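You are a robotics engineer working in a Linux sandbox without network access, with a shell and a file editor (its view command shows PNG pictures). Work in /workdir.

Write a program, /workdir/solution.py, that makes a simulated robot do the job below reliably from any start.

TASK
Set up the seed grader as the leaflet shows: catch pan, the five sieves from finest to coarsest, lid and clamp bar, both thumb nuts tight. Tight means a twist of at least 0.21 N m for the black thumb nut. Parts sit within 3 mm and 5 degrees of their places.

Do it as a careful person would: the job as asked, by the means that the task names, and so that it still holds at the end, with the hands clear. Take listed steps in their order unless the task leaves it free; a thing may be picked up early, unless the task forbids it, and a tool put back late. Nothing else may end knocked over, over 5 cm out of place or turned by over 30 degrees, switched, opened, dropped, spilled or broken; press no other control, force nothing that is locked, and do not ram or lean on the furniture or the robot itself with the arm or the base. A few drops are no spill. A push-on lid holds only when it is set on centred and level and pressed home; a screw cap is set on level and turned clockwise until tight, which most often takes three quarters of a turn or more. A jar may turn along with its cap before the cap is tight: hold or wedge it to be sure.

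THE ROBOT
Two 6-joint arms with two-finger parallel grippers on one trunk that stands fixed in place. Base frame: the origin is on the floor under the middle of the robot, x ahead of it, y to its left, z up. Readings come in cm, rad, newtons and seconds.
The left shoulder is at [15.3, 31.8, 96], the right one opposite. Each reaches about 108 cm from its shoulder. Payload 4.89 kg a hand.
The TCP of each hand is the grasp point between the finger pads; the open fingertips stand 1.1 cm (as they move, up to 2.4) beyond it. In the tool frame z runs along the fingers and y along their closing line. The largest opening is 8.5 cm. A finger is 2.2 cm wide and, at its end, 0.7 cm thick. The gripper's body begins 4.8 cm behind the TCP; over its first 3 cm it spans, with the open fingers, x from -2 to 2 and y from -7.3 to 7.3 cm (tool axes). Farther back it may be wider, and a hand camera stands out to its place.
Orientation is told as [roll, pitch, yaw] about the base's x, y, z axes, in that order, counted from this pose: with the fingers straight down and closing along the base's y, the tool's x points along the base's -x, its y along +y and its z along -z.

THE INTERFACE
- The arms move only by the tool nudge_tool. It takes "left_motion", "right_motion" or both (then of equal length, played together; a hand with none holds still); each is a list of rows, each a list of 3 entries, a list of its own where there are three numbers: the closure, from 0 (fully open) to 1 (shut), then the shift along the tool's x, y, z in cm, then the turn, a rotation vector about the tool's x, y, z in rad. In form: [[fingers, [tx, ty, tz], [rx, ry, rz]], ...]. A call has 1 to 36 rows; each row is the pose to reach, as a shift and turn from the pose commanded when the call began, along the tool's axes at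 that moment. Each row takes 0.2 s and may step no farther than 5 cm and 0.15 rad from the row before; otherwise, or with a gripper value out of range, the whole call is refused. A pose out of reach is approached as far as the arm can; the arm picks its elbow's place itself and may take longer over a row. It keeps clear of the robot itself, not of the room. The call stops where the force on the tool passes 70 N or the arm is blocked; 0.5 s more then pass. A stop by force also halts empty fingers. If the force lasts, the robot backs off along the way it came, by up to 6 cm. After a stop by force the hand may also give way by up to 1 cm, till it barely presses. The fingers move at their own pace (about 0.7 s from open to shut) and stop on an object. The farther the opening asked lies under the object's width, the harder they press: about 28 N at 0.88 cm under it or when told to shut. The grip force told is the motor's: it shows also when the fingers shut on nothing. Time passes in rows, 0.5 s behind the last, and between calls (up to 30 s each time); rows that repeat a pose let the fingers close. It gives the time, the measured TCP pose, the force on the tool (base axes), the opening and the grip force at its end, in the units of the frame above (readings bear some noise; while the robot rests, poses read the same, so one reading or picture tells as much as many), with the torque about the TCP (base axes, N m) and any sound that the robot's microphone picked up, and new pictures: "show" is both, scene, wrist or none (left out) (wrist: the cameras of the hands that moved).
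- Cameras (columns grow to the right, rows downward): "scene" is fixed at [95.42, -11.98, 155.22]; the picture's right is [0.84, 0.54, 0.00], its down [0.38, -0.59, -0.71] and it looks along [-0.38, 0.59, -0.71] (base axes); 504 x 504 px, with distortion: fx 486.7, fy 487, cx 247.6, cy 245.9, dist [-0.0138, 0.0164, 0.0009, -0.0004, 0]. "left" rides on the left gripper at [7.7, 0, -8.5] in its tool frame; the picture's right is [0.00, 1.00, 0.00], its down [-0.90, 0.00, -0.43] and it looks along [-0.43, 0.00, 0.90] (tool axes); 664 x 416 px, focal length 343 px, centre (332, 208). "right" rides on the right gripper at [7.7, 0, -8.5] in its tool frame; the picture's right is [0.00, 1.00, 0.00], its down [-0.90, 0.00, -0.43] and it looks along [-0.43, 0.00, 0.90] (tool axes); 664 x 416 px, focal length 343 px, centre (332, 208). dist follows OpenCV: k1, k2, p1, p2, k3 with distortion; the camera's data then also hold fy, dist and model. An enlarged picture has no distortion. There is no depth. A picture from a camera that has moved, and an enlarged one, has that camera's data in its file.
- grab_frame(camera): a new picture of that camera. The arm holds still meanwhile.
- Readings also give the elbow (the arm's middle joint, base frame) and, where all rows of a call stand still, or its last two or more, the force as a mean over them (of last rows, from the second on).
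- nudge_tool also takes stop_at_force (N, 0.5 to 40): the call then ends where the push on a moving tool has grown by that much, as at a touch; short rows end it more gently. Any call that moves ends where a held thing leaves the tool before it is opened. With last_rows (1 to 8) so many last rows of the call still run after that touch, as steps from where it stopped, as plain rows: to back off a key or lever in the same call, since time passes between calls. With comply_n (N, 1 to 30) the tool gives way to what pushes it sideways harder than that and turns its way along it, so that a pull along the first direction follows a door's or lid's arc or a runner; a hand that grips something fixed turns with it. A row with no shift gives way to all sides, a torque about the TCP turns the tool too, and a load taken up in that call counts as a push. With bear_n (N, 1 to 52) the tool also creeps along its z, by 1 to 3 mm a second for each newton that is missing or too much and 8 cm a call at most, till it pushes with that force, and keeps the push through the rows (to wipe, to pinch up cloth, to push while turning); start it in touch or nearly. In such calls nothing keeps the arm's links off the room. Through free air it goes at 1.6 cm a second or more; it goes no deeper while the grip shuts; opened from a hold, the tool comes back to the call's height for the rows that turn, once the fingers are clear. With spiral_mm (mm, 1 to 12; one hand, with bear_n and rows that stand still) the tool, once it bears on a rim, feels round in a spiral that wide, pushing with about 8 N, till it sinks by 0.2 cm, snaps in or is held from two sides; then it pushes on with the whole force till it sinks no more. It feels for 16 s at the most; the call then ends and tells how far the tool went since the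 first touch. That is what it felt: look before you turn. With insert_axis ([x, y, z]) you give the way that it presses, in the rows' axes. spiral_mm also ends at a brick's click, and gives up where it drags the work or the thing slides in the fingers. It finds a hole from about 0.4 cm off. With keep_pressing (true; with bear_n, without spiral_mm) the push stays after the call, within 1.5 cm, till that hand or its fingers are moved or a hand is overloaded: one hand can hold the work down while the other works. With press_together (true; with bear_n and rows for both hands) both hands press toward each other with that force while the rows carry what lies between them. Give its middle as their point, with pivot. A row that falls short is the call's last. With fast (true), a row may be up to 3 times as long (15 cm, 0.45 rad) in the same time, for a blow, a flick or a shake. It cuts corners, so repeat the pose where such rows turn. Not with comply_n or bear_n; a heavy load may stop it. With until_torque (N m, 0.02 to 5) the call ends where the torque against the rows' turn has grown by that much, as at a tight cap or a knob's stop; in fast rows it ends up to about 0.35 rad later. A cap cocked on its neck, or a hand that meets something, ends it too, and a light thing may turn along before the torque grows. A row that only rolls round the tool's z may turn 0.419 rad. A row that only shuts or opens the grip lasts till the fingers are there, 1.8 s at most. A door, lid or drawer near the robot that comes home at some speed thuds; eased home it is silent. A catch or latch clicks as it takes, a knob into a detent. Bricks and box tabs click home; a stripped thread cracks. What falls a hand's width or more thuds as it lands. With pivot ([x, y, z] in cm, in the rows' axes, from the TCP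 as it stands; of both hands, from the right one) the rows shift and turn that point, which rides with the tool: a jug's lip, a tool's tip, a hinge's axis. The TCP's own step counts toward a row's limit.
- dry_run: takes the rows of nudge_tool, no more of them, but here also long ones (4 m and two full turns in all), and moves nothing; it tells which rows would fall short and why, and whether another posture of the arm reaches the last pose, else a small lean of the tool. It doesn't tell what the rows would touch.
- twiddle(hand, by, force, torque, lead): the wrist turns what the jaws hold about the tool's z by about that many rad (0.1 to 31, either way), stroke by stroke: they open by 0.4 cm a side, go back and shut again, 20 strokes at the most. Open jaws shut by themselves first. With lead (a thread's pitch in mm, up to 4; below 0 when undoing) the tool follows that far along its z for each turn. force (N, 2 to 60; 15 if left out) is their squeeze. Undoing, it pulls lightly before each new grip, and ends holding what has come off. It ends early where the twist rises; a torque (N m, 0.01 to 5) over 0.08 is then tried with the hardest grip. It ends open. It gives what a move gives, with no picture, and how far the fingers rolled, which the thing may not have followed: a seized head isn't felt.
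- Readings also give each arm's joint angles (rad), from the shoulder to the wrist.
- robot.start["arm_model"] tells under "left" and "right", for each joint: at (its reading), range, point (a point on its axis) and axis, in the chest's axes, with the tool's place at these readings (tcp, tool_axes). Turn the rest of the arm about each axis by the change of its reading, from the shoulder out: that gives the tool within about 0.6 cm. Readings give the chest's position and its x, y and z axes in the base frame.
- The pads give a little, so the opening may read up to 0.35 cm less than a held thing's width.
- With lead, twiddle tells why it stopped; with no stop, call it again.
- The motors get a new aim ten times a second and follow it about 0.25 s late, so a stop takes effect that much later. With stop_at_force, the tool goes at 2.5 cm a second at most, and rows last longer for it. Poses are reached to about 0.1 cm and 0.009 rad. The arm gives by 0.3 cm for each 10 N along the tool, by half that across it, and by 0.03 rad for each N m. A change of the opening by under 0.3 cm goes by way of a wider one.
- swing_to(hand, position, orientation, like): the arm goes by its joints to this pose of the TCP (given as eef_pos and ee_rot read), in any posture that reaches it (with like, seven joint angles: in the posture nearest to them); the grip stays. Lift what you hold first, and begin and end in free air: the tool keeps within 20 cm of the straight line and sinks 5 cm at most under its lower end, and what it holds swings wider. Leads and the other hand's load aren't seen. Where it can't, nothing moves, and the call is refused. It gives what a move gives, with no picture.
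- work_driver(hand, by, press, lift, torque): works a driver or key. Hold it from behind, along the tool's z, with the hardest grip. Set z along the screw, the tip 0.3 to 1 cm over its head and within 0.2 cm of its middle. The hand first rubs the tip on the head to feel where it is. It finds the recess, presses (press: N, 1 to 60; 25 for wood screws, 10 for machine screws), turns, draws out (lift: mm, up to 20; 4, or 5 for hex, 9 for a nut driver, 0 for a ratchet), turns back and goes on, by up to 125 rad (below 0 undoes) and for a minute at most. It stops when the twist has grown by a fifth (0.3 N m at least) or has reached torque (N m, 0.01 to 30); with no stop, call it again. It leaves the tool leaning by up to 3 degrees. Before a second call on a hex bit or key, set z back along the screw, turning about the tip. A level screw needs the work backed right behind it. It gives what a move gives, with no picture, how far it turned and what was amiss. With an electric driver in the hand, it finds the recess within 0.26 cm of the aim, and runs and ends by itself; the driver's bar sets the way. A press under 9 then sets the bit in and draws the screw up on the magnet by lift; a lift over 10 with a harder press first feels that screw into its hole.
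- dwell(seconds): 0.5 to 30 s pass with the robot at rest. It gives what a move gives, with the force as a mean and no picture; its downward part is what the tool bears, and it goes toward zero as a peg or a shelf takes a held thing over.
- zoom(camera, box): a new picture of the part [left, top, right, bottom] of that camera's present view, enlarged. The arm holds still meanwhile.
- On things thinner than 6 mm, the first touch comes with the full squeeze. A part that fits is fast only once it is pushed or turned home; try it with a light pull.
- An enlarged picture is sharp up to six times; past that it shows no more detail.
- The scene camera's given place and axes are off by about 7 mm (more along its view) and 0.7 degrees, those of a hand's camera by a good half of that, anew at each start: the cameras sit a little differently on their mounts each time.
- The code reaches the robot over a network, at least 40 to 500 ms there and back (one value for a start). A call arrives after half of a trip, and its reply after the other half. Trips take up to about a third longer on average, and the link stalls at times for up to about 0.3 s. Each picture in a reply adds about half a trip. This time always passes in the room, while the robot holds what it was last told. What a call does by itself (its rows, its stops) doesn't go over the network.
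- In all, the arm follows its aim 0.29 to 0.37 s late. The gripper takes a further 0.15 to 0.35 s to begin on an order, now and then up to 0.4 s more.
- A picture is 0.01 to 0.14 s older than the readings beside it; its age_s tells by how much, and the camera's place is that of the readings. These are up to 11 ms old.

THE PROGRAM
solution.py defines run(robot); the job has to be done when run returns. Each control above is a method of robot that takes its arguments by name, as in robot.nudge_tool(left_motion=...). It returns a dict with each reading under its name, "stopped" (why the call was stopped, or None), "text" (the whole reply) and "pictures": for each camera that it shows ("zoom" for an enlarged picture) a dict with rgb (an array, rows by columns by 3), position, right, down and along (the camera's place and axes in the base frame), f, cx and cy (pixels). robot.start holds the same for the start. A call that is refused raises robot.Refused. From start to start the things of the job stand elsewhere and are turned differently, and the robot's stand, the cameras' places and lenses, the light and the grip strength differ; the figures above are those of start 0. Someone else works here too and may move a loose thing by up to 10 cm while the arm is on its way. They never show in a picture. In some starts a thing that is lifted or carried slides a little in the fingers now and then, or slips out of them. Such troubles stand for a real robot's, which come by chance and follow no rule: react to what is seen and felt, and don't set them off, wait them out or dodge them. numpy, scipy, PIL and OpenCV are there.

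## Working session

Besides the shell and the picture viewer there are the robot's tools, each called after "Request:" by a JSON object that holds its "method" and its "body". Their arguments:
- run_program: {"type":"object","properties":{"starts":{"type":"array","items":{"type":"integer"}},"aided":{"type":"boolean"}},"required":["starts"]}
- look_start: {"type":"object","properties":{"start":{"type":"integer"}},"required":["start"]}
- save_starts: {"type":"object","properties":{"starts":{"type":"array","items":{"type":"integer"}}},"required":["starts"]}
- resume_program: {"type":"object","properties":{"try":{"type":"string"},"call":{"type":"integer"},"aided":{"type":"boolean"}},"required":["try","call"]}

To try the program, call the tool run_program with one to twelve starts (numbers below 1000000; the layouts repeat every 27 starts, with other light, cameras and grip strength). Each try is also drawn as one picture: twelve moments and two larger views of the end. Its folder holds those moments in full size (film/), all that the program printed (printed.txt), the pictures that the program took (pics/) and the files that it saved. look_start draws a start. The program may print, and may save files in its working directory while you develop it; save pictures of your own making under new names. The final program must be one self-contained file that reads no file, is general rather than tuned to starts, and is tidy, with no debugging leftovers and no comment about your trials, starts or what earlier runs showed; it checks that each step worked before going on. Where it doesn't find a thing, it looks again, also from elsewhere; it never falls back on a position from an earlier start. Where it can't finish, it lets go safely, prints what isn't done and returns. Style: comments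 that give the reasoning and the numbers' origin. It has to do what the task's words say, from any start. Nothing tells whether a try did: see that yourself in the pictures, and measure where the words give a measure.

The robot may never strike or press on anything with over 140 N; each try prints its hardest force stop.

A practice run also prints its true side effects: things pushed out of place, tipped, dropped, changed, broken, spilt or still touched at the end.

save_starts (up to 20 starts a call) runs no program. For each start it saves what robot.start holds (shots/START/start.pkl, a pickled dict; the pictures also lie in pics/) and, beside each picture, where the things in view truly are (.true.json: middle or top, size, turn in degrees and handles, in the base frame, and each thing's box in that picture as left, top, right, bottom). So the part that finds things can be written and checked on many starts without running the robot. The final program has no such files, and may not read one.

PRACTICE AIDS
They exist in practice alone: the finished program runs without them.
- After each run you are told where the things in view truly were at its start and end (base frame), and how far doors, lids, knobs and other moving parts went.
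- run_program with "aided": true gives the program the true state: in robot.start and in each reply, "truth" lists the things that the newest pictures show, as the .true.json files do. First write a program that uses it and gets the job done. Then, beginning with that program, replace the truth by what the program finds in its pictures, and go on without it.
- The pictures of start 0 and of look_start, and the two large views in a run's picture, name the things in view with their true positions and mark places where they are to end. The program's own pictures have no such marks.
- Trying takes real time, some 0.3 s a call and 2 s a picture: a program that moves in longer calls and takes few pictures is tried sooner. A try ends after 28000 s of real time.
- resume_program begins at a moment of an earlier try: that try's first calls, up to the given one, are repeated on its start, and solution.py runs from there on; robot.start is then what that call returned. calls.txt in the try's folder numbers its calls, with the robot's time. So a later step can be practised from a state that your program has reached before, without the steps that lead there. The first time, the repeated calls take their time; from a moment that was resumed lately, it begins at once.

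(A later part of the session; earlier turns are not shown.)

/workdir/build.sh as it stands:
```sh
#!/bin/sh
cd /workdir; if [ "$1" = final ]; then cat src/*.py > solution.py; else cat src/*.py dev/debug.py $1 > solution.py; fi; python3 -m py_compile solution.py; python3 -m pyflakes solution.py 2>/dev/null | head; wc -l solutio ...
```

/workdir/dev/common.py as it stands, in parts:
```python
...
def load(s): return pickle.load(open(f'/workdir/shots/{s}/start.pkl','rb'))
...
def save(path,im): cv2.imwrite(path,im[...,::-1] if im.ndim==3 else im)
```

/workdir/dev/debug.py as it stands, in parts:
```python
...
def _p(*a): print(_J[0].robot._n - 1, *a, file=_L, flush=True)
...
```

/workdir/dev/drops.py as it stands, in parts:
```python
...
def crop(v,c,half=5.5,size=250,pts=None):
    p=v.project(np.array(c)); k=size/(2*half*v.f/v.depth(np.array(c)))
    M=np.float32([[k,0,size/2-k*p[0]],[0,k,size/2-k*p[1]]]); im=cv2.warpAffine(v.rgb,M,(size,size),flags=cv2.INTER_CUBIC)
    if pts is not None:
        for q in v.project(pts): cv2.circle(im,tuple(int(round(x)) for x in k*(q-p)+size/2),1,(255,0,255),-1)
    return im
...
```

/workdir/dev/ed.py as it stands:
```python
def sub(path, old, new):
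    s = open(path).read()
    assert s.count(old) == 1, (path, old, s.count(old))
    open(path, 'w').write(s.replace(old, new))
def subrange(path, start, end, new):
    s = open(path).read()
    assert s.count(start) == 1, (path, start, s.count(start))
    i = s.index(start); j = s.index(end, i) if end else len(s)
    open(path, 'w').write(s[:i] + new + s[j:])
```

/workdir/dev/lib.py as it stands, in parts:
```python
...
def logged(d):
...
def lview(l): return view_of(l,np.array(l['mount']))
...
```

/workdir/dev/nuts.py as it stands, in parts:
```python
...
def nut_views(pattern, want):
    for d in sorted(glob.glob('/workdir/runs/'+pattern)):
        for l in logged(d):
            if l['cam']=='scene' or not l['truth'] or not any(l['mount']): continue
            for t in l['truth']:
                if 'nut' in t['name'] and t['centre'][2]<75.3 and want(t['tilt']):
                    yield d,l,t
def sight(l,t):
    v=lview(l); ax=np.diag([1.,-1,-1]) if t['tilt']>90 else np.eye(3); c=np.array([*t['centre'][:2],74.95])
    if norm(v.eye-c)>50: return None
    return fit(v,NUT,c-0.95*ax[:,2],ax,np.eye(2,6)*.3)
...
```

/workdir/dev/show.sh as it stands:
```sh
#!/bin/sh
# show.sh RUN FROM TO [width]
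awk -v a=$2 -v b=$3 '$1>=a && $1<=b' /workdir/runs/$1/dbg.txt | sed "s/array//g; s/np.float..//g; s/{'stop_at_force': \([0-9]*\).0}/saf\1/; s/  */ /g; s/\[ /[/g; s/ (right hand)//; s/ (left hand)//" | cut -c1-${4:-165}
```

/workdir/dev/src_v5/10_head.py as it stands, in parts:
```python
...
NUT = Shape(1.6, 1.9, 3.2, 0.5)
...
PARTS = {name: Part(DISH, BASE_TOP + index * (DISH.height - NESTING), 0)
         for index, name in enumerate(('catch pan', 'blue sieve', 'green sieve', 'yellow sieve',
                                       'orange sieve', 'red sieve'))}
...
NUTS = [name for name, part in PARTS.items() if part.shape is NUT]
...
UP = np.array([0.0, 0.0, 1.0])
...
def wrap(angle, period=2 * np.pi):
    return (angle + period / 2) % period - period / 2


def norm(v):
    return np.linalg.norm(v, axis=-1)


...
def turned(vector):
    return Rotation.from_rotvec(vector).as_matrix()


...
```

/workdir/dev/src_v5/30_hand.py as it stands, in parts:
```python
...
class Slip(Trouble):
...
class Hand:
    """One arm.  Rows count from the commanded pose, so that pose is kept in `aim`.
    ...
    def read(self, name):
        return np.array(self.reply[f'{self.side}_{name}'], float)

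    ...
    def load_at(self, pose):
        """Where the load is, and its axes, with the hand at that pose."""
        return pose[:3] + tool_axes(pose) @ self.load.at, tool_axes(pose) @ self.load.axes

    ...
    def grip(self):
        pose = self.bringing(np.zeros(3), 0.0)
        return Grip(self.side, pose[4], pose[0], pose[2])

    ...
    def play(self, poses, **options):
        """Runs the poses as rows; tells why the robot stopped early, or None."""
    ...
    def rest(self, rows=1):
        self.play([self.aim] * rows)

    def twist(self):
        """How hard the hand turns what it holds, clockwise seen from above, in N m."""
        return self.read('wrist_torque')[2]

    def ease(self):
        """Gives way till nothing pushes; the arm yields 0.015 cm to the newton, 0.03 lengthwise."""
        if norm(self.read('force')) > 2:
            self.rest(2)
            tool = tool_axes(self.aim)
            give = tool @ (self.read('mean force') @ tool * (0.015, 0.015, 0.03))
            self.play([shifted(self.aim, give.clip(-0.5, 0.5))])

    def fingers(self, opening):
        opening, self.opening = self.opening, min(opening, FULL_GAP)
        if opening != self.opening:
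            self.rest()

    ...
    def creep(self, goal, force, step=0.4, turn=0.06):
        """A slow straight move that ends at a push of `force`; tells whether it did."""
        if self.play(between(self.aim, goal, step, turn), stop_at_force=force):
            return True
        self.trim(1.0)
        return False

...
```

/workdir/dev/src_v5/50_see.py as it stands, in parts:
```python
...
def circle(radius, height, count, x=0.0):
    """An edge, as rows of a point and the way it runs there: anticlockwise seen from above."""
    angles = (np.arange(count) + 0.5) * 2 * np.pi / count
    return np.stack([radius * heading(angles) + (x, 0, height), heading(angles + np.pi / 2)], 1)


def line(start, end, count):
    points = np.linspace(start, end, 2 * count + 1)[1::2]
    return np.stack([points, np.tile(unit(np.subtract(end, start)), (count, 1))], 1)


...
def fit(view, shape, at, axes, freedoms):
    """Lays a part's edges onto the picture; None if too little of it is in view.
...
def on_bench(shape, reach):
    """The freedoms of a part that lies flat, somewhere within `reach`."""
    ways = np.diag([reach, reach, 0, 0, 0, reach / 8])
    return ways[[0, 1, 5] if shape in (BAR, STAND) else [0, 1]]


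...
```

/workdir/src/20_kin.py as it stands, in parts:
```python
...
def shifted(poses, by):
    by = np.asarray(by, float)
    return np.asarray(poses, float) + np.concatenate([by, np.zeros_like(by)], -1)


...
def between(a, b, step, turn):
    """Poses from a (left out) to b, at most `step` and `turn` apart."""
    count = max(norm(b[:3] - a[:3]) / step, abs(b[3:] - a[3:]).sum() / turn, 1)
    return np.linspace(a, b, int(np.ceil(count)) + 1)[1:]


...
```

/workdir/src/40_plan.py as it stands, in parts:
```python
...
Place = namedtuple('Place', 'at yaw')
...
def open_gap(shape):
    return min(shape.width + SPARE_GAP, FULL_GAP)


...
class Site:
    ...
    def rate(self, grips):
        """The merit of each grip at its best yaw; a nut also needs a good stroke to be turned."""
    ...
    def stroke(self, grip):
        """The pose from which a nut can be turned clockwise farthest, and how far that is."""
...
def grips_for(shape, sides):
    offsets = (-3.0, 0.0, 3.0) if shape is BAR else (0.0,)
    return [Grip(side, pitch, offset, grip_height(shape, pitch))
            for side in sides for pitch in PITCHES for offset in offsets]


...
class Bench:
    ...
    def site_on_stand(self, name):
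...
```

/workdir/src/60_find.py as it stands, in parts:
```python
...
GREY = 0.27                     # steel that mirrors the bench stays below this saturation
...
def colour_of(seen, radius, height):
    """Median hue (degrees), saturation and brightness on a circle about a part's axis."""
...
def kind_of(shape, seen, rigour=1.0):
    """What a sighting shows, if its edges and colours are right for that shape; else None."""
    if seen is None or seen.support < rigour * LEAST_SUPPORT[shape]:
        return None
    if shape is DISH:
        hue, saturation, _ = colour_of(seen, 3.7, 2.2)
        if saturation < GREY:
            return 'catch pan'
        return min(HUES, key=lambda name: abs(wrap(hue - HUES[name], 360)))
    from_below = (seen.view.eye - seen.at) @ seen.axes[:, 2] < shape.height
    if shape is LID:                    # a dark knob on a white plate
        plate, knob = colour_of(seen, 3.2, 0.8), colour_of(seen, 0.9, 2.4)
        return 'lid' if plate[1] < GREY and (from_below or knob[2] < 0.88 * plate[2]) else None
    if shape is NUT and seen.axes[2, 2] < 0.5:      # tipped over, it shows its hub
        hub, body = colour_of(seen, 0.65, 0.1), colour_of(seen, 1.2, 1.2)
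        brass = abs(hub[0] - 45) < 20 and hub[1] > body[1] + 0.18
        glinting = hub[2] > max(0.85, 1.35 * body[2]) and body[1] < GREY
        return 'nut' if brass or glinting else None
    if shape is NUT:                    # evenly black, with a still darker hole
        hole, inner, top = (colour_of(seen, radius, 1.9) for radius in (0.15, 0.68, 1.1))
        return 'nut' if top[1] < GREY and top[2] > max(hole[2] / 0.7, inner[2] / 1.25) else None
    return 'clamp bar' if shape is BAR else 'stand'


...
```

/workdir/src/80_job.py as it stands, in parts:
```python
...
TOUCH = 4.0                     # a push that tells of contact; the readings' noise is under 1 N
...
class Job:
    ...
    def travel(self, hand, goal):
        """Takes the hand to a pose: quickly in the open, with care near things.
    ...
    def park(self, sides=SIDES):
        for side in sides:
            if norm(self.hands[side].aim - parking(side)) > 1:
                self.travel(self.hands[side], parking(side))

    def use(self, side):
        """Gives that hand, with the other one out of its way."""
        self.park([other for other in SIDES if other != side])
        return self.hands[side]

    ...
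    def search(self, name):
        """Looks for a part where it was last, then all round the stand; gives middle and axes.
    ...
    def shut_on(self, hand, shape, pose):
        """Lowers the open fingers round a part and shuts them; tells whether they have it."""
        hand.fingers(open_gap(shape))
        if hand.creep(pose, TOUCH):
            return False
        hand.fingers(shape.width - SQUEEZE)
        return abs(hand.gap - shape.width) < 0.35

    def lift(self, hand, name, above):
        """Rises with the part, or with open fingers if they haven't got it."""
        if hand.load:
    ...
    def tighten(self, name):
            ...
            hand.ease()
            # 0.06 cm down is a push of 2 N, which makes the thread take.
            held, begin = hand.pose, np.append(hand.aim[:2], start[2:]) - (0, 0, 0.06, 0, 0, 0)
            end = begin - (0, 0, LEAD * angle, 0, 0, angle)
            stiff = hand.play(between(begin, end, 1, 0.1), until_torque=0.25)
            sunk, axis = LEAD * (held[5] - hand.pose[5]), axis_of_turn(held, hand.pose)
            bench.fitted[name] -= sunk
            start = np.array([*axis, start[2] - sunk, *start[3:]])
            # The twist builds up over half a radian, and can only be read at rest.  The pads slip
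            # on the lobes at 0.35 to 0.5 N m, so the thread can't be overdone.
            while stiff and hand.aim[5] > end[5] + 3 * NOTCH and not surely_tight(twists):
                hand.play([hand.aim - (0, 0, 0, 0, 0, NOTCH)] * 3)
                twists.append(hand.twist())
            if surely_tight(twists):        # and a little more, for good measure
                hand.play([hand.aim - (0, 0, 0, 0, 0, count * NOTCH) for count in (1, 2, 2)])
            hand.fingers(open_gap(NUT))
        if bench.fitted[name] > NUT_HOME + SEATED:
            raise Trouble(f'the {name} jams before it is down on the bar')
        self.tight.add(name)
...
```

```bash
cd /workdir && grep -h "leant\|out of reach\|thud\|crack" runs/032_*/dbg.txt | sed 's/.*\[\(.*\)\]$/\1/' ; dev/show.sh 032_start104 97 122 150 | grep -v "^1[01][0-9] [lr] t .* g 8.5. $"; dev/show.sh 032_start109 266 274 150;  grep "LOCATE" runs/032_start109/dbg.txt | cut -c1-100; dev/show.sh 032_start105 356 364 150; dev/show.sh 032_start105 365 450 150 | grep -v " [lr] t "
```

```text
'heard: thud'
'heard: thud'
97 l t 283.0 1 [77.93 9.91 76.28 -0. 0. 0. ] e [0.03 -0.01 0. ] F [-0.3 -0.9 -0.1] T [-0.03 -0.01 0.02] g 8.53 
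97 PLAN green sieve right 0 0.0 0.0 None
98 l t 286.7 12 [77.89 9.94 81.03 -0. 0. 0. ] e [-0.01 0.02 -0.05] F [0.4 0.5 0. ] T [-0.02 -0.01 -0.02] g 8.53 saf7 
99 l t 293.7 31 [43.99 42.06 111.87 -0. 0. 0. ] e [-0.01 0.06 -0.13] F [0.7 -0.4 -1.6] T [-0.03 0.01 0. ] g 8.53 
102 notice {'lid': ([91.31, 11.55]), 'green sieve': ([77.81, 9.83])}
103 r t 308.0 17 [78.18 9.7 78.07 -0. 0. 0.73] e [0.35 -0.12 -0. ] F [-0.2 0.2 -0.4] T [-0.01 0.01 0.03] g 8.53 saf4 stopped in row 15: the force on t
104 r t 311.3 12 [78.01 9.65 82.81 -0. 0. 0.73] e [0.2 -0.18 -0.02] F [0. -0.7 0. ] T [-0.02 -0.06 0.02] g 8.53 saf7 
104 TROUBLE the fingers did not get round the green sieve
110 notice {'orange sieve': ([64.8 , 4.22]), 'lid': ([91.3 , 11.57]), 'first nut': ([75.9 , -11.78]), 'green sieve': ([77.83, 9.87])}
110 notice {'yellow sieve': ([73.07, -40.76]), 'orange sieve': ([64.82, 4.27]), 'clamp bar': ([75.76, -25.96]), 'first nut': ([75.9 , -11.77])}
110 notice {'second nut': ([100.49, -5.71])}
110 notice {'yellow sieve': ([73.18, -40.53]), 'red sieve': ([101.84, -41.15]), 'clamp bar': ([75.76, -25.96])}
117 LOCATE green sieve [77.83 9.87 74. ] [77.96 9.82 75.41] 3 true None
119 SEAT blue sieve True [-0.01 -0.02 0. ] [0.7 0.71] true None None stand [0. 0.] 0.0 true-now None
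119 PLAN green sieve right 0 0.0 0.0 None
121 l t 372.8 38 [43.91 41.95 111.9 -0. 0. -0. ] e [-0.09 -0.05 -0.1 ] F [-0.5 0.6 0.5] T [0. -0.02 -0.01] g 8.53 
266 r t 727.2 5 [87.22 -6.29 105.17 0. -0.26 0.87] e [-0.05 -0.08 -0.03] F [0.9 -0.3 0.1] T [-0.03 0. -0.02] g 8.52 
267 SEAT red sieve True [-0.03 -0. 0. ] [0.87 0.67] true None None stand [0. 0.] 0.0 true-now None
267 PLAN lid right -12 0.0 0.0 None
268 r t 732.8 19 [66.83 9.24 84.24 0. -0.21 0.84] e [-0.08 -0.01 0.11] F [0. 0.6 0.1] T [-0.02 0. 0.01] g 8.52 
269 r t 734.7 1 [66.83 9.24 84.24 0. -0.21 0.84] e [-0.06 -0.01 0.08] F [0.1 0.2 0.2] T [0. 0. 0.] g 4.11 
270 notice {'lid': ([66.9 , 9.18]), 'clamp bar': ([76.2 , 0.17])}
271 r t 739.9 17 [66.92 9.23 77.62 0. -0.21 0.84] e [0.02 0.05 -0.01] F [0.5 0.6 -0.1] T [0.01 -0.02 0. ] g 4.11 saf4 
272 r t 741.5 1 [66.92 9.23 77.62 0. -0.21 0.84] e [0.01 0.03 -0.01] F [-0.3 -0.1 0.1] T [0.01 0.02 -0.01] g 1.75 
273 r t 742.8 1 [66.92 9.23 77.62 0. -0.21 0.84] e [0.01 0.03 -0.01] F [0.4 -0.2 0. ] T [0. 0.01 -0.02] g 3.22 
274 r t 747.1 17 [66.93 9.08 84.26 0. -0.21 0.84] e [0.03 -0.1 0.13] F [-0.9 -0.5 -1.3] T [0. 0.01 -0.03] g 3.22 saf7 
274 TROUBLE the fingers did not get round the lid
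78 LOCATE catch pan [ 73.98 -10.03  74.  ] [ 73.96 -10.35  76.17] 10 true None
98 LOCATE catch pan [ 72.83 -12.65  74.  ] [ 72.69 -12.65  75.24] 2 true None
286 LOCATE lid [69.58 16.27 74.  ] [69.65 16.24 75.16] 2 true None
356 r t 878.7 11 [86.82 -1.32 105.63 0. -0.25 0.32] e [0.09 -0.04 -0.09] F [0.9 0.4 -0.2] T [0.01 -0.02 0. ] g 4.58 saf7 
357 r t 881.0 8 [86.33 -8.64 110.09 0. -0.26 0.87] e [-0.13 -0.04 -0.01] F [-0.6 0.3 0.2] T [-0.03 -0.02 -0.03] g 4.58 
358 SEAT first nut True [-0.03 -0.05 0. ] [0.75 0.75] true None None stand [0. 0.] 0.0 true-now None
358 PLAN second nut right -8 0.0 0.0 None
359 r t 886.1 20 [64.29 -12.04 83.5 0. -0.14 0.84] e [0.01 -0.01 0.04] F [0.6 -0.5 0.3] T [-0.02 -0.01 -0.03] g 4.58 
360 notice {'second nut': ([64.3 , -12.03])}
361 r t 890.9 17 [64.32 -12.01 76.99 0. -0.14 0.84] e [0.02 0.02 0.03] F [-0.5 -0.3 1.2] T [0. 0.04 0. ] g 4.58 saf4 
362 r t 892.4 1 [64.33 -12.03 77.01 0. -0.14 0.84] e [0.02 -0.01 0.04] F [0.4 0.6 -0.2] T [-0.02 0.01 0.01] g 2.15 
363 r t 893.7 1 [64.33 -12.03 77.01 0. -0.14 0.84] e [0.02 -0.01 0.04] F [0. -0.2 -0.3] T [-0.01 0.02 -0.02] g 3.57 
364 r t 897.8 17 [64.2 -12.12 83.53 0. -0.14 0.84] e [-0.1 -0.09 0.07] F [0.1 -1.2 0.6] T [0.02 -0.01 -0.02] g 3.57 saf7 
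364 TROUBLE the fingers did not get round the second nut
369 notice {}
369 notice {}
369 notice {}
369 notice {'second nut': ([66.92, -19.08])}
376 LOCATE second nut [66.92 -19.08 74. ] [66.91 -19.05 75.04] 5 true None
378 SEAT first nut True [-0.02 0. 0. ] [0.68 0.68] true None None stand [0. 0.] 0.0 true-now None
378 PLAN second nut right -8 0.0 0.0 None
381 notice {'second nut': ([66.95, -19.12])}
384 TAKE second nut True (([0.13, -0.08, -0.01]), (0.63))
386 LOAD second nut [0. 0. 0.] 0.0 sup [0.68 0.68 0.68] TRUE-est None
388 LOAD second nut [0. 0. 0.] 0.0 sup [0.66 0.66 0.66] TRUE-est None
389 TROUBLE the second nut slipped out of the fingers
395 notice {}
395 notice {}
395 notice {}
395 notice {}
402 LOCATE second nut [85.34 -14.28 74. ] [72.19 -5.54 74.81] 176 true None
402 RIGHT left [72.91 -4.8 76.58 0. -0.79 3.95]
412 LOAD second nut [-0.36 0.09 0.04] 3.9 sup [0.34 0.49 0.48] TRUE-est None
414 LOAD second nut [0. 0. 0.] 0.0 sup [0.43 0.48 0.48] TRUE-est None
416 LOAD second nut [0. 0. 0.] 0.0 sup [0.5 0.51 0.52] TRUE-est None
425 LOCATE second nut [74.28 -4.81 74. ] [73.36 -6.56 74.89] 3 true None
427 SEAT first nut True [-0.01 0.02 0. ] [0.6 0.59] true None None stand [0. 0.] 0.0 true-now None
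427 PLAN second nut right -8 0.0 0.0 None
431 notice {}
431 TROUBLE the second nut is not in sight
436 notice {}
436 notice {}
436 notice {}
436 notice {'second nut': ([73.35, -6.63])}
443 LOCATE second nut [73.35 -6.63 74. ] [73.41 -6.58 74.95] 4 true None
445 SEAT first nut True [0. 0. 0.] [0.61 0.62] true None None stand [0. 0.] 0.0 true-now None
445 PLAN second nut right -8 0.0 0.0 None
448 notice {'second nut': ([73.39, -6.67])}
```

```bash
cd /workdir && dev/show.sh 032_start104 100 101 150; cat > dev/errs.py <<'E'
import re,glob,sys,numpy as np
np.set_printoptions(precision=2,suppress=True,linewidth=200)
E=[]
for f in sorted(glob.glob(f'runs/{sys.argv[1]}_*/dbg.txt')):
    L=open(f).read().split('\n')
    for i,l in enumerate(L):
        if 'notice' in l and i+2<len(L):
            for m in L[i+1:i+3]:
                if "'stop_at_force': 4.0" in m:
                    e=np.array(re.search(r' e \[([^\]]*)\]',m).group(1).split(),float); E.append(np.hypot(*e[:2]))
print(len(E),np.percentile(E,[50,90,95,99]),np.sort(E)[-8:])
E
python3 dev/errs.py 032; python3 dev/errs.py 028; grep HOME runs/032_*/dbg.txt | awk '{n=0; for(i=3;i<=NF;i++) if ($i ~ /^\[/){n=$(i-1);break}; if (n>6) print}' | tr -s ' ' | cut -c10-130
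```

```text
101 r t 303.1 38 [78.16 9.64 82.9 -0. 0. 0.73] e [0.36 -0.2 0.07] F [0.1 -0.1 -0.8] T [0. 0. 0.02] g 8.53 
153 [0.08 0.2  0.26 0.34] [0.26 0.28 0.3  0.3  0.31 0.31 0.37 0.37]
157 [0.09 0.24 0.33 0.44] [0.33 0.35 0.36 0.37 0.43 0.44 0.45 0.59]
start100/dbg.txt:269 HOME clamp bar 2.6000000000000085 7 [0. 0.07 3.88 0. 0. 0.02]
start100/dbg.txt:291 HOME clamp bar 2.6000000000000085 19 [ 0.02 0.1 0.05 0. 0.01 -0. ]
start104/dbg.txt:288 HOME first nut 0.6500000000000057 17 [ 0.14 0. -0.03 0. -0. -0. ]
start105/dbg.txt:323 HOME clamp bar 2.6000000000000085 10 [ 0.04 -0.05 -0.04 -0. -0. -0. ]
start105/dbg.txt:354 HOME first nut 0.6500000000000057 8 [-0.01 -0.05 -0.06 0. -0. 0. ]
start106/dbg.txt:257 HOME clamp bar 2.6000000000000085 14 [-0.04 0.06 3.78 -0. 0. 0.01]
start107/dbg.txt:81 HOME catch pan 0.6 8 [-0.05 -0.1 0.04 0. 0. 0. ]
start107/dbg.txt:296 HOME clamp bar 2.6000000000000085 24 [-0.17 0.03 0.15 -0. 0. 0.02]
start107/dbg.txt:325 HOME first nut 0.6500000000000057 8 [-0.08 -0.04 -0.04 -0.01 0. 0.01]
start107/dbg.txt:388 HOME second nut 0.6500000000000057 41 [ 0.27 -0.02 0.27 -0. -0. 0. ]
start109/dbg.txt:335 HOME clamp bar 2.6000000000000085 7 [-0.02 0.05 -0.02 -0. 0. -0. ]
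start111/dbg.txt:261 HOME clamp bar 2.6000000000000085 9 [0. 0.03 3.79 0. 0. 0.01]
```

```bash
cd /workdir && dev/show.sh 032_start107 333 393 135 | sed 's/ stopped in.*/ STOP/; s/ T \[[^]]*\]//; s/ t [0-9.]* / /'
```

```text
333 r 1 [73.78 -40.05 77.05 0. -0.21 -0.17] e [0.01 -0.05 0.04] F [-0.1 -0.1 0.2] g 3.08 
334 TAKE second nut True (([-0.05, -0.1 , 0. ]), (0.64))
335 r 17 [73.86 -39.94 83.41 0. -0.21 -0.17] e [0.09 0.01 -0.08] F [0. -0.2 0.1] g 3.08 saf7 
336 LOAD second nut [0. 0. 0.] 0.0 sup [0.52 0.6 0.6 ] TRUE-est None
337 r 12 [90.02 -28.7 83. -0.01 -0.21 -0.16] e [0.16 -0.07 0. ] F [-0.1 0.6 -0.5] g 3.08 
338 LOAD second nut [0. 0. 0.] 0.0 sup [0.47 0.51 0.53] TRUE-est None
339 r 12 [91.41 -19.82 99.91 0. -0.18 -0.17] e [0. 0.06 0.09] F [1.2 -0.4 0.3] g 3.08 
340 LOAD second nut [0.13 -0.03 0.18] -5.2 sup [0.36 0.55 0.55] TRUE-est None
341 LOAD second nut [0. 0. 0.] 0.0 sup [0.52 0.52 0.54] TRUE-est None
342 r 4 [91.34 -19.79 103.79 0. -0.18 -0.17] e [-0.07 0.07 -0.05] F [0.3 -0.9 0.2] g 3.08 
343 LOAD second nut [0. 0. 0.] 0.0 sup [0.55 0.56 0.55] TRUE-est None
344 r 7 [89.68 -12.55 105.04 0. -0.12 0.27] e [-0.09 0.02 0. ] F [0.7 0.1 -1.4] g 3.08 
345 LOAD second nut [0. 0. 0.] 0.0 sup [0.56 0.54 0.55] TRUE-est None
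346 r 5 [89.98 -12.5 103.33 0. -0.12 0.25] e [0. 0.04 0.07] F [0.8 -0.3 -0.4] g 3.08 saf7 
347 LOAD second nut [0. 0. 0.] 0.0 sup [0.52 0.52 0.52] TRUE-est None
348 r 3 [89.95 -12.53 102.66 0. -0.12 0.25] e [-0.03 0.01 -0. ] F [-0.3 0.6 -0.8] g 3.08 saf4 
349 r 14 [89.97 -12.56 101.75 0. -0.12 0.25] e [0.01 -0.02 0. ] F [0.4 0.1 1.5] g 3.08 saf4 STOP
350 LOAD second nut [0. 0. 0.] 0.0 sup [0.57 0.58 0.57] TRUE-est None
351 r 3 [89.97 -12.52 102.03 0. -0.12 0.25] e [0.05 -0.03 -0.02] F [0.4 0. -0.8] g 3.08 saf4 
352 r 9 [89.86 -12.55 101.73 0. -0.12 0.25] e [-0.09 -0.04 -0. ] F [-0.1 -0.9 0.7] g 3.08 saf4 STOP
353 LOAD second nut [0. 0. 0.] 0.0 sup [0.55 0.54 0.54] TRUE-est None
354 r 3 [89.85 -12.67 101.99 0. -0.12 0.25] e [-0.15 -0.02 -0.04] F [-0.6 0.6 -0.7] g 3.08 saf4 
355 r 9 [89.88 -12.7 101.74 0. -0.12 0.25] e [-0.04 -0.04 0. ] F [-1.4 1. 1.3] g 3.08 saf4 STOP
356 LOAD second nut [0. 0. 0.] 0.0 sup [0.56 0.56 0.55] TRUE-est None
357 r 4 [90.09 -12.42 102.13 0. -0.12 0.25] e [0.04 0.01 0.09] F [0.1 -0.7 -0.3] g 3.08 saf4 
358 r 9 [90.04 -12.45 101.75 0. -0.12 0.25] e [-0.03 -0.03 0. ] F [0. -0.7 0.1] g 3.08 saf4 STOP
359 LOAD second nut [0. 0. 0.] 0.0 sup [0.55 0.57 0.57] TRUE-est None
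360 r 4 [89.84 -12.59 102.06 0. -0.12 0.25] e [0.01 -0.02 0.01] F [-0.2 0.1 0.3] g 3.08 saf4 
361 r 9 [89.76 -12.54 101.75 -0. -0.12 0.26] e [-0.07 0.04 -0. ] F [-0.1 0.3 -0.3] g 3.08 saf4 STOP
362 LOAD second nut [0. 0. 0.] 0.0 sup [0.59 0.59 0.59] TRUE-est None
363 r 4 [90.09 -12.62 102.04 -0. -0.12 0.26] e [-0.02 0.01 -0.01] F [0. -0.2 0.4] g 3.08 saf4 
364 r 9 [90.1 -12.68 101.73 -0. -0.12 0.25] e [-0. -0.05 -0. ] F [-0.5 -0.1 0.4] g 3.08 saf4 STOP
365 LOAD second nut [0. 0. 0.] 0.0 sup [0.58 0.57 0.57] TRUE-est None
366 r 4 [89.94 -12.37 102.01 -0. -0.12 0.25] e [0.02 -0. -0.02] F [0.1 0.2 0.1] g 3.08 saf4 
367 r 9 [90.01 -12.35 101.73 -0. -0.12 0.25] e [0.08 0.02 -0. ] F [-0.3 -0.4 1. ] g 3.08 saf4 STOP
368 LOAD second nut [0. 0. 0.] 0.0 sup [0.56 0.58 0.57] TRUE-est None
369 r 4 [89.81 -12.73 102.03 -0. -0.12 0.25] e [-0.07 -0.01 -0. ] F [-0.7 -0.1 -0.7] g 3.08 saf4 
370 r 9 [89.85 -12.72 101.75 -0. -0.12 0.26] e [0. 0. 0.] F [-1. 0.2 0. ] g 3.08 saf4 STOP
371 LOAD second nut [0. 0. 0.] 0.0 sup [0.56 0.57 0.56] TRUE-est None
372 r 5 [90.1 -12.44 102.03 -0. -0.12 0.25] e [-0.06 0.03 -0.02] F [0.6 0.6 -0.5] g 3.08 saf4 
373 r 9 [90.09 -12.46 101.74 -0. -0.12 0.26] e [-0.04 -0.01 0. ] F [-1.2 -0.2 0.3] g 3.08 saf4 STOP
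374 LOAD second nut [0. 0. 0.] 0.0 sup [0.54 0.54 0.53] TRUE-est None
375 r 4 [89.81 -12.4 101.99 -0. -0.12 0.25] e [0.05 0.04 -0.05] F [-0.6 -0.5 -0.6] g 3.08 saf4 
376 r 9 [89.77 -12.45 101.75 -0. -0.12 0.26] e [-0.02 -0.03 0. ] F [0.1 -0.4 0.8] g 3.08 saf4 STOP
377 LOAD second nut [0. 0. 0.] 0.0 sup [0.55 0.55 0.55] TRUE-est None
378 r 5 [90.08 -12.77 101.99 -0. -0.12 0.25] e [0.02 -0.01 -0.06] F [-1. 1.2 -0.1] g 3.08 saf4 
379 r 9 [90.03 -12.79 101.73 -0. -0.12 0.26] e [-0.04 -0.03 -0. ] F [-1.3 0.4 -0.1] g 3.08 saf4 STOP
380 LOAD second nut [0. 0. 0.] 0.0 sup [0.57 0.56 0.57] TRUE-est None
381 r 5 [89.91 -12.33 101.95 -0. -0.12 0.26] e [-0.1 -0.05 -0.08] F [-0.6 -0.6 -0.2] g 3.08 saf4 
382 r 9 [89.94 -12.35 101.74 -0. -0.12 0.26] e [-0.02 -0.05 -0. ] F [0. -0.8 0.5] g 3.08 saf4 STOP
383 LOAD second nut [0. 0. 0.] 0.0 sup [0.6 0.59 0.59] TRUE-est None
384 r 5 [89.76 -12.7 102.04 -0. -0.12 0.26] e [0.06 -0.04 -0. ] F [-0.2 -0.6 -0.6] g 3.08 saf4 
385 r 9 [89.75 -12.67 101.75 -0. -0.12 0.26] e [0.02 0.01 -0. ] F [0.5 0.1 -0.1] g 3.08 saf4 STOP
386 LOAD second nut [0. 0. 0.] 0.0 sup [0.57 0.59 0.6 ] TRUE-est None
387 r 5 [90.23 -12.61 102.05 -0. -0.12 0.26] e [0.04 -0.01 -0. ] F [-0.3 -0.4 0.3] g 3.08 saf4 
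388 r 9 [90.25 -12.56 101.68 -0. -0.12 0.25] e [0.04 0.04 -0. ] F [0.2 -0.3 0.1] g 3.08 saf4 STOP
388 HOME second nut 0.6500000000000057 41 [0.27 -0.02 0.27 -0. -0. 0. ]
389 r 1 [90.25 -12.55 101.69 -0. -0.12 0.26] e [0.04 0.05 0.01] F [0.7 -0.3 0.9] g 4.55 
390 r 9 [89.72 -12.58 105.21 0. -0.14 0.29] e [-0.07 0.07 -0.03] F [0. -0.5 -0.4] g 4.55 saf7 
391 r 10 [86.33 -6.27 110.03 0. -0.26 -0.35] e [-0.04 -0.04 -0.07] F [0.6 -0.6 0. ] g 4.55 
392 SEAT second nut True [-0.08 0.04 0. ] [0.71 0.7 0.69 0.71 0.71 0.7 ] true None None stand [0. 0.] 0.0 true-now None
392 TIGHTEN first nut
393 r 24 [85.31 -0.87 105.72 -0. -0.31 1.51] e [0.08 0.05 0.03] F [0.8 -0.1 -1.3] g 4.55 
```

```bash
cd /workdir && cat > /tmp/a.py <<'E'
exec(open('/workdir/dev/drops.py').read().split("if __name__")[0])
L={l['n']:l for l in logged('/workdir/runs/032_start105')}
ims=[]
for n in (431,448):
    l=L[n]; v=lview(l); p=l['loose']['second nut']
    s=fit(v,NUT,np.array(p[:3]),turned(p[3]*UP),on_bench(NUT,0.7)); print(p,s.at,s.support,[colour_of(s,r,1.9) for r in (.15,.68,1.1)])
    ims.append(crop(v,s.at+1*UP,4,300,s.at+s.points@s.axes.T))
save('/tmp/a.png',np.hstack(ims))
E
python3 /tmp/a.py
```

```text
[73.36424721792123, -6.557570905889318, 74.0, -2.088679399750979] [73.35 -6.63 74.  ] 0.5325015960255813 [array([158.77,   0.03,   0.18], dtype=float32), array([192.55,   0.05,   0.22], dtype=float32), array([189.42,   0.05,   0.23], dtype=float32)]
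[73.41101884205953, -6.584398433875566, 74.0, -0.1005952834111416] [73.39 -6.67 74.  ] 0.5894268664251701 [array([193.43,   0.02,   0.19], dtype=float32), array([187.12,   0.04,   0.3 ], dtype=float32), array([190.87,   0.04,   0.3 ], dtype=float32)]
```

View /tmp/a.png

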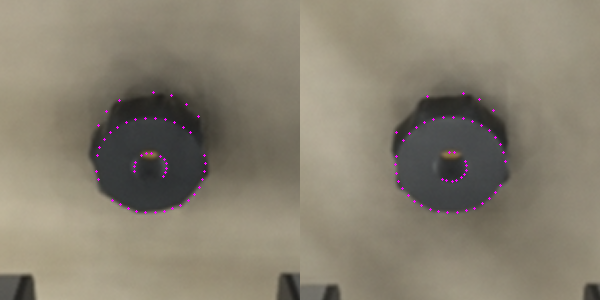

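```bash
cd /workdir && cat > /tmp/a.py <<'E'
exec(open('/workdir/dev/nuts.py').read().split("\nif __name__")[0])
R=[]
for i,(d,l,t) in enumerate(nut_views('02[5-9]*',lambda x:x<3)):
    if norm(np.array(l['poses'][l['cam']][:3])-t['centre']-(0,0,8.5))>2.5 or l['held']: continue
    s=sight(l,t)
    if s: 
        h,i,tp=(colour_of(s,r,1.9) for r in (.15,.68,1.1)); R.append((h[2]/tp[2],i[2]/tp[2],tp[1],tp[2],s.support))
print(len(R)); print(np.percentile(R,[0,5,50,90,95,100],axis=0).T)
E
python3 /tmp/a.py
```

```text
Traceback (most recent call last):
  File "/tmp/a.py", line 3, in <module>
    for i,(d,l,t) in enumerate(nut_views('02[5-9]*',lambda x:x<3)):
                     ~~~~~~~~~^^^^^^^^^^^^^^^^^^^^^^^^^^^^^^^^^^^^
  File "<string>", line 4, in nut_views
  File "<string>", line 29, in logged
FileNotFoundError: [Errno 2] No such file or directory: '/workdir/runs/026_start1/views.json'
```

```bash
cd /workdir && sed -i 's/02\[5-9\]/02[789]/' /tmp/a.py; python3 /tmp/a.py
```

```text
57
[[0.04 0.06 0.13 0.52 0.56 0.61]
 [0.94 0.95 0.99 1.02 1.02 1.05]
 [0.03 0.03 0.08 0.14 0.16 0.17]
 [0.17 0.2  0.3  0.4  0.46 0.79]
 [0.62 0.67 0.74 0.79 0.8  0.88]]
```

```bash
cd /workdir && cat > /tmp/e.py <<'E'
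exec(open('dev/ed.py').read())
sub('src/60_find.py','''        return 'nut' if top[1] < GREY and top[2] > max(hole[2] / 0.7, inner[2] / 1.25) else None
''','''        holed = hole[2] < (1 - 0.3 * rigour ** 2) * top[2]
        return 'nut' if holed and top[1] < GREY and inner[2] < 1.25 * top[2] else None
''')
sub('src/80_job.py','''        """Lowers the open fingers round a part and shuts them; tells whether they have it."""
        hand.fingers(open_gap(shape))
        if hand.creep(pose, TOUCH):
            return False
''','''        """Lowers the open fingers round a part and shuts them; tells whether they have it.

        A sieve leaves them only 0.35 cm a side, so they stop twice for the aim to be trimmed.
        """
        hand.fingers(open_gap(shape))
        stops = hand.aim + np.outer((0.2, 0.45, 1), pose - hand.aim)
        if any(hand.creep(stop, TOUCH) for stop in stops):
            return False
''')
E
python3 /tmp/e.py; cat > dev/tight_run.py <<'E'
def run(robot):
    j = Job(robot); b = j.bench; b.stand = Place(np.array([62.1, 50.3, 74]), np.radians(149)); b.area = np.array([[0,-100],[200,-100],[200,100],[0,100.]])
    b.fitted = {n: PARTS[n].level for n in PARTS}; b.fitted.update({n: 97.79 for n in NUTS}); j.sides = ['left']
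    for name in NUTS:
        site = b.site_on_stand(name); grips = grips_for(NUT, j.sides); grip = grips[site.rate(grips).argmax()]
        hand, (start, angle) = j.use(grip.side), site.stroke(grip)
        j.travel(hand, shifted(start, 2 * UP)); hand.fingers(open_gap(NUT)); hand.creep(start, 7, .2)
        def yaw():
            T = robot.grab_frame(camera='left')['truth']
            n = min((t for t in T if 'nut' in t['name']), key=lambda t: norm(np.array(t['centre']) - start[:3])); s = [t['yaw'] for t in T if 'stand' in t['name'] or 'bar' in t['name']]
            return n['yaw'], s[:1]
        print(name, 'before', yaw()); hand.fingers(0); hand.ease()
        for k in range(9):
            hand.play([hand.aim - (0, 0, 0, 0, 0, 0.03 * (k > 0))] * 3); t = []
            for _ in range(5): hand.rest(); t.append(hand.twist())
            print(k, '%.2f' % np.mean(t), yaw(), end='; ')
        hand.fingers(open_gap(NUT)); print()
    j.park()
E
./build.sh dev/tight_run.py
```

```text
2211 solution.py
```

Request:
{"method": "resume_program", "body": {"try": "032_start110", "call": 418, "aided": true}}

```text
start 110: the program ran to its end; ended at 1147 s after 145 calls; force stops 0; side effects: none; picture: runs/033_start110/film.png
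truly, at the start (base frame, cm): seed grader stand middle [62.1, 50.3, 86.6], turned 149.0 degrees; catch pan middle [48.6, 67.8, 75.6], turned -65.0 degrees; blue sieve middle [68.2, 63.4, 75.6], turned 129.0 degrees; green sieve middle [44.9, 81.7, 75.6], turned 22.0 degrees; yellow sieve middle [82.2, 32.7, 75.6], turned 51.0 degrees; orange sieve middle [61.8, 71.6, 75.6], turned -54.0 degrees; red sieve middle [88.8, 44.6, 75.6], turned -92.0 degrees; white sieve lid middle [38.9, 60.2, 75.2], turned 94.0 degrees; clamp bar middle [50.0, 44.5, 74.6], turned -57.0 degrees; black thumb nut middle [77.6, 41.8, 74.9], turned -151.0 degrees; black thumb nut middle [71.7, 27.9, 74.9], turned -104.0 degrees
truly, at the end (base frame, cm): seed grader stand middle [62.1, 50.3, 86.6], turned 149.0 degrees; catch pan middle [62.2, 50.2, 80.0], turned -70.0 degrees; blue sieve middle [62.1, 50.2, 82.6], turned 64.0 degrees; green sieve middle [62.2, 50.2, 85.2], turned 23.0 degrees; yellow sieve middle [62.1, 50.2, 87.8], turned 149.0 degrees; orange sieve middle [62.1, 50.3, 90.4], turned -53.0 degrees; red sieve middle [62.1, 50.3, 93.0], turned -91.0 degrees; white sieve lid middle [62.1, 50.4, 95.2], turned 94.0 degrees; clamp bar middle [62.0, 50.3, 97.2], turned -31.0 degrees; black thumb nut middle [67.4, 47.1, 98.7], turned 171.0 degrees; black thumb nut middle [56.8, 53.5, 98.7], turned -140.0 degrees
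first nut before (-136.0, [149.0])
0 0.14 (-136.0, [149.0]); 1 0.26 (-137.0, [149.0]); 2 0.22 (-137.0, [149.0]); 3 0.23 (-138.0, [149.0]); 4 0.24 (-139.0, [149.0]); 5 0.24 (-139.0, [149.0]); 6 0.21 (-139.0, [149.0]); 7 0.18 (-140.0, [149.0]); 8 0.13 (-140.0, [149.0]); 
second nut before (-178.0, [149.0])
0 0.14 (-178.0, [149.0]); 1 0.25 (180.0, [149.0]); 2 0.28 (178.0, [149.0]); 3 0.27 (177.0, [149.0]); 4 0.27 (175.0, [149.0]); 5 0.26 (174.0, [149.0]); 6 0.32 (173.0, [149.0]); 7 0.29 (172.0, [149.0]); 8 0.28 (171.0, [149.0]);
```

```bash
cd /workdir && cat > dev/tight_run.py <<'E'
def run(robot):
    j = Job(robot); b = j.bench; b.stand = Place(np.array([62.1, 50.3, 74]), np.radians(149)); b.area = np.array([[0,-100],[200,-100],[200,100],[0,100.]])
    b.fitted = {n: PARTS[n].level for n in PARTS}; b.fitted.update({n: 97.79 for n in NUTS}); j.sides = ['left']; out = []
    for name in NUTS[::-1]:
        site = b.site_on_stand(name); grips = grips_for(NUT, j.sides); grip = grips[site.rate(grips).argmax()]
        hand, (start, angle) = j.use(grip.side), site.stroke(grip)
        first = start - (0, 0, 0, 0, 0, 1.3)
        j.travel(hand, shifted(first, 2 * UP)); hand.fingers(open_gap(NUT)); hand.creep(first, 7, .2)
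        def yaw():
            T = robot.grab_frame(camera='left')['truth']
            n = min((t for t in T if 'nut' in t['name']), key=lambda t: norm(np.array(t['centre']) - start[:3])); s = [t['yaw'] for t in T if 'stand' in t['name']]
            return n['yaw'], s[0] if s else 0
        y0 = yaw()[0]; hand.fingers(0); hand.ease(); hand.play(between(hand.aim, hand.aim + (0, 0, 0.02, 0, 0, 1.3), 1, .1))
        for g in range(4):
            hand.fingers(open_gap(NUT)); hand.creep(start, 7, .2); hand.fingers(0); hand.ease()
            for k in range(18 if g == 0 else 12):
                hand.play([hand.aim - (0, 0, 0, 0, 0, 0.05)] * 3); t = [hand.twist()]
                for _ in range(5): hand.rest(); t.append(hand.twist())
                y, s = yaw(); out.append([name, g, k, float(wrap(y0 - y, 360)), s, hand.gap, [float(x) for x in t], hand.read('force').tolist()])
        hand.fingers(open_gap(NUT)); json.dump(out, open('curve.json', 'w'))
    j.park()
E
./build.sh dev/tight_run.py
```

```text
2214 solution.py
```

Request:
{"method": "resume_program", "body": {"try": "032_start110", "call": 418, "aided": true}}

```text
start 110: the program ran to its end; ended at 1747 s after 817 calls; force stops 0; side effects: none; picture: runs/034_start110/film.png
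truly, at the start (base frame, cm): seed grader stand middle [62.1, 50.3, 86.6], turned 149.0 degrees; catch pan middle [48.6, 67.8, 75.6], turned -65.0 degrees; blue sieve middle [68.2, 63.4, 75.6], turned 129.0 degrees; green sieve middle [44.9, 81.7, 75.6], turned 22.0 degrees; yellow sieve middle [82.2, 32.7, 75.6], turned 51.0 degrees; orange sieve middle [61.8, 71.6, 75.6], turned -54.0 degrees; red sieve middle [88.8, 44.6, 75.6], turned -92.0 degrees; white sieve lid middle [38.9, 60.2, 75.2], turned 94.0 degrees; clamp bar middle [50.0, 44.5, 74.6], turned -57.0 degrees; black thumb nut middle [77.6, 41.8, 74.9], turned -151.0 degrees; black thumb nut middle [71.7, 27.9, 74.9], turned -104.0 degrees
truly, at the end (base frame, cm): seed grader stand middle [62.1, 50.2, 86.6], turned 147.0 degrees; catch pan middle [62.1, 50.1, 80.0], turned -71.0 degrees; blue sieve middle [62.1, 50.1, 82.6], turned 63.0 degrees; green sieve middle [62.1, 50.1, 85.2], turned 22.0 degrees; yellow sieve middle [62.1, 50.1, 87.8], turned 148.0 degrees; orange sieve middle [62.1, 50.2, 90.4], turned -54.0 degrees; red sieve middle [62.0, 50.2, 93.0], turned -93.0 degrees; white sieve lid middle [62.0, 50.3, 95.2], turned 93.0 degrees; clamp bar middle [62.0, 50.2, 97.2], turned -33.0 degrees; black thumb nut middle [67.3, 46.8, 98.7], turned 162.0 degrees; black thumb nut middle [56.8, 53.5, 98.7], turned -149.0 degrees
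```

```bash
cd /workdir && cat > /tmp/a.py <<'E'
import json,numpy as np,cv2,sys
D=json.load(open(sys.argv[1]+'/curve.json'))
im=np.full((440,1300,3),255,np.uint8)
for i,name in enumerate(['second nut','first nut']):
    X=lambda a:int(i*650+40+(a+80)*5.4); Y=lambda t:int(380-t*600)
    for t in np.arange(0,.61,.1): cv2.line(im,(X(-80),Y(t)),(X(30),Y(t)),(220,220,220)); cv2.putText(im,'%.1f'%t,(X(-87),Y(t)),0,.4,(0,0,0))
    for a in range(-80,31,10): cv2.line(im,(X(a),Y(0)),(X(a),Y(.6)),(220,220,220)); cv2.putText(im,str(a),(X(a)-10,425),0,.4,(0,0,0))
    for n,g,k,a,s,gap,t,f in D:
        if n!=name: continue
        c=[(200,0,0),(0,150,0),(0,0,220),(200,0,200)][g]
        cv2.circle(im,(X(a),Y(np.mean(t[1:]))),4,c,-1); cv2.drawMarker(im,(X(a),Y(t[0])),c,1,6)
cv2.imwrite('/tmp/a.png',im)
T=np.array([d[6] for d in D]); m=T.mean(1)>.2; print(T[m].mean(0).round(3),T[m].std(1).mean(),T[~m].std(1).mean())
E
python3 /tmp/a.py runs/034_start110
```

```text
[0.514 0.359 0.288 0.248 0.213 0.197] 0.11773013273449613 0.05693592006261817
```

View /tmp/a.png

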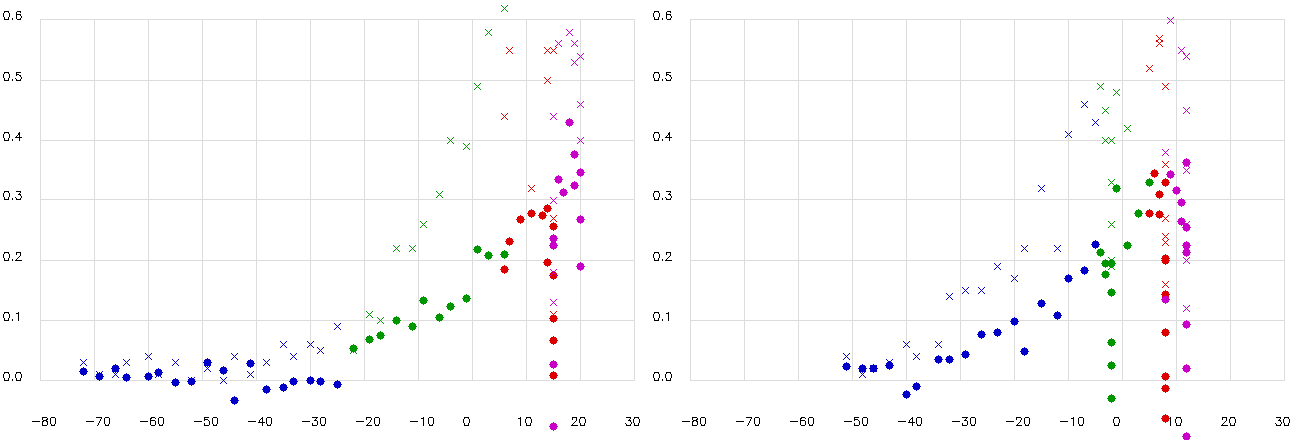

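```bash
cd /workdir && cat > /tmp/e.py <<'E'
exec(open('dev/ed.py').read())
sub('src/80_job.py','''            # The twist builds up over half a radian, and can only be read at rest.  The pads slip
            # on the lobes at 0.35 to 0.5 N m, so the thread can't be overdone.
''','''            # The twist builds up over half a radian.  It is read at rest, where it fades, so the
            # readings err low.  The pads slip on the lobes by 0.7 N m, which spares the thread.
''')
E
python3 /tmp/e.py; cat > dev/drop2_run.py <<'E'
_op3 = Hand.play; _D = {'n': 0, 'last': None}; SALT = 1
def _play3(h, poses, **o):
    rng = _D.setdefault('rng', np.random.default_rng(int(abs(h.robot.start['right_eef_pos'][0]) * 100) + SALT))
    p = len(poses) * (0.003 if o else 0.022)
    if not h.load or _D['n'] >= 9 or _D['last'] == h.load.name or len(poses) < 3 or rng.random() > p: return _op3(h, poses, **o)
    k = int(rng.integers(max(len(poses) - 2, 1)))
    if k:
        why = _op3(h, poses[:k], **o)
        if why: return why
    ld = h.load; h.load = None; h.opening = ld.width + 0.5; _D['n'] += 1; _D['last'] = ld.name
    _p('DROP', ld.name, h.aim); _op3(h, poses[k:], **o); h.load = ld; at = h.load_at(h.pose)[0]; h.load = None
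    raise Slip(ld.name, at)
Hand.play = _play3
_print = print
def print(*a, **k):
    if not (a and 'slipped out' in str(a[0])): _print(*a, **k)
E
./build.sh dev/drop2_run.py
```

```text
2209 solution.py
```

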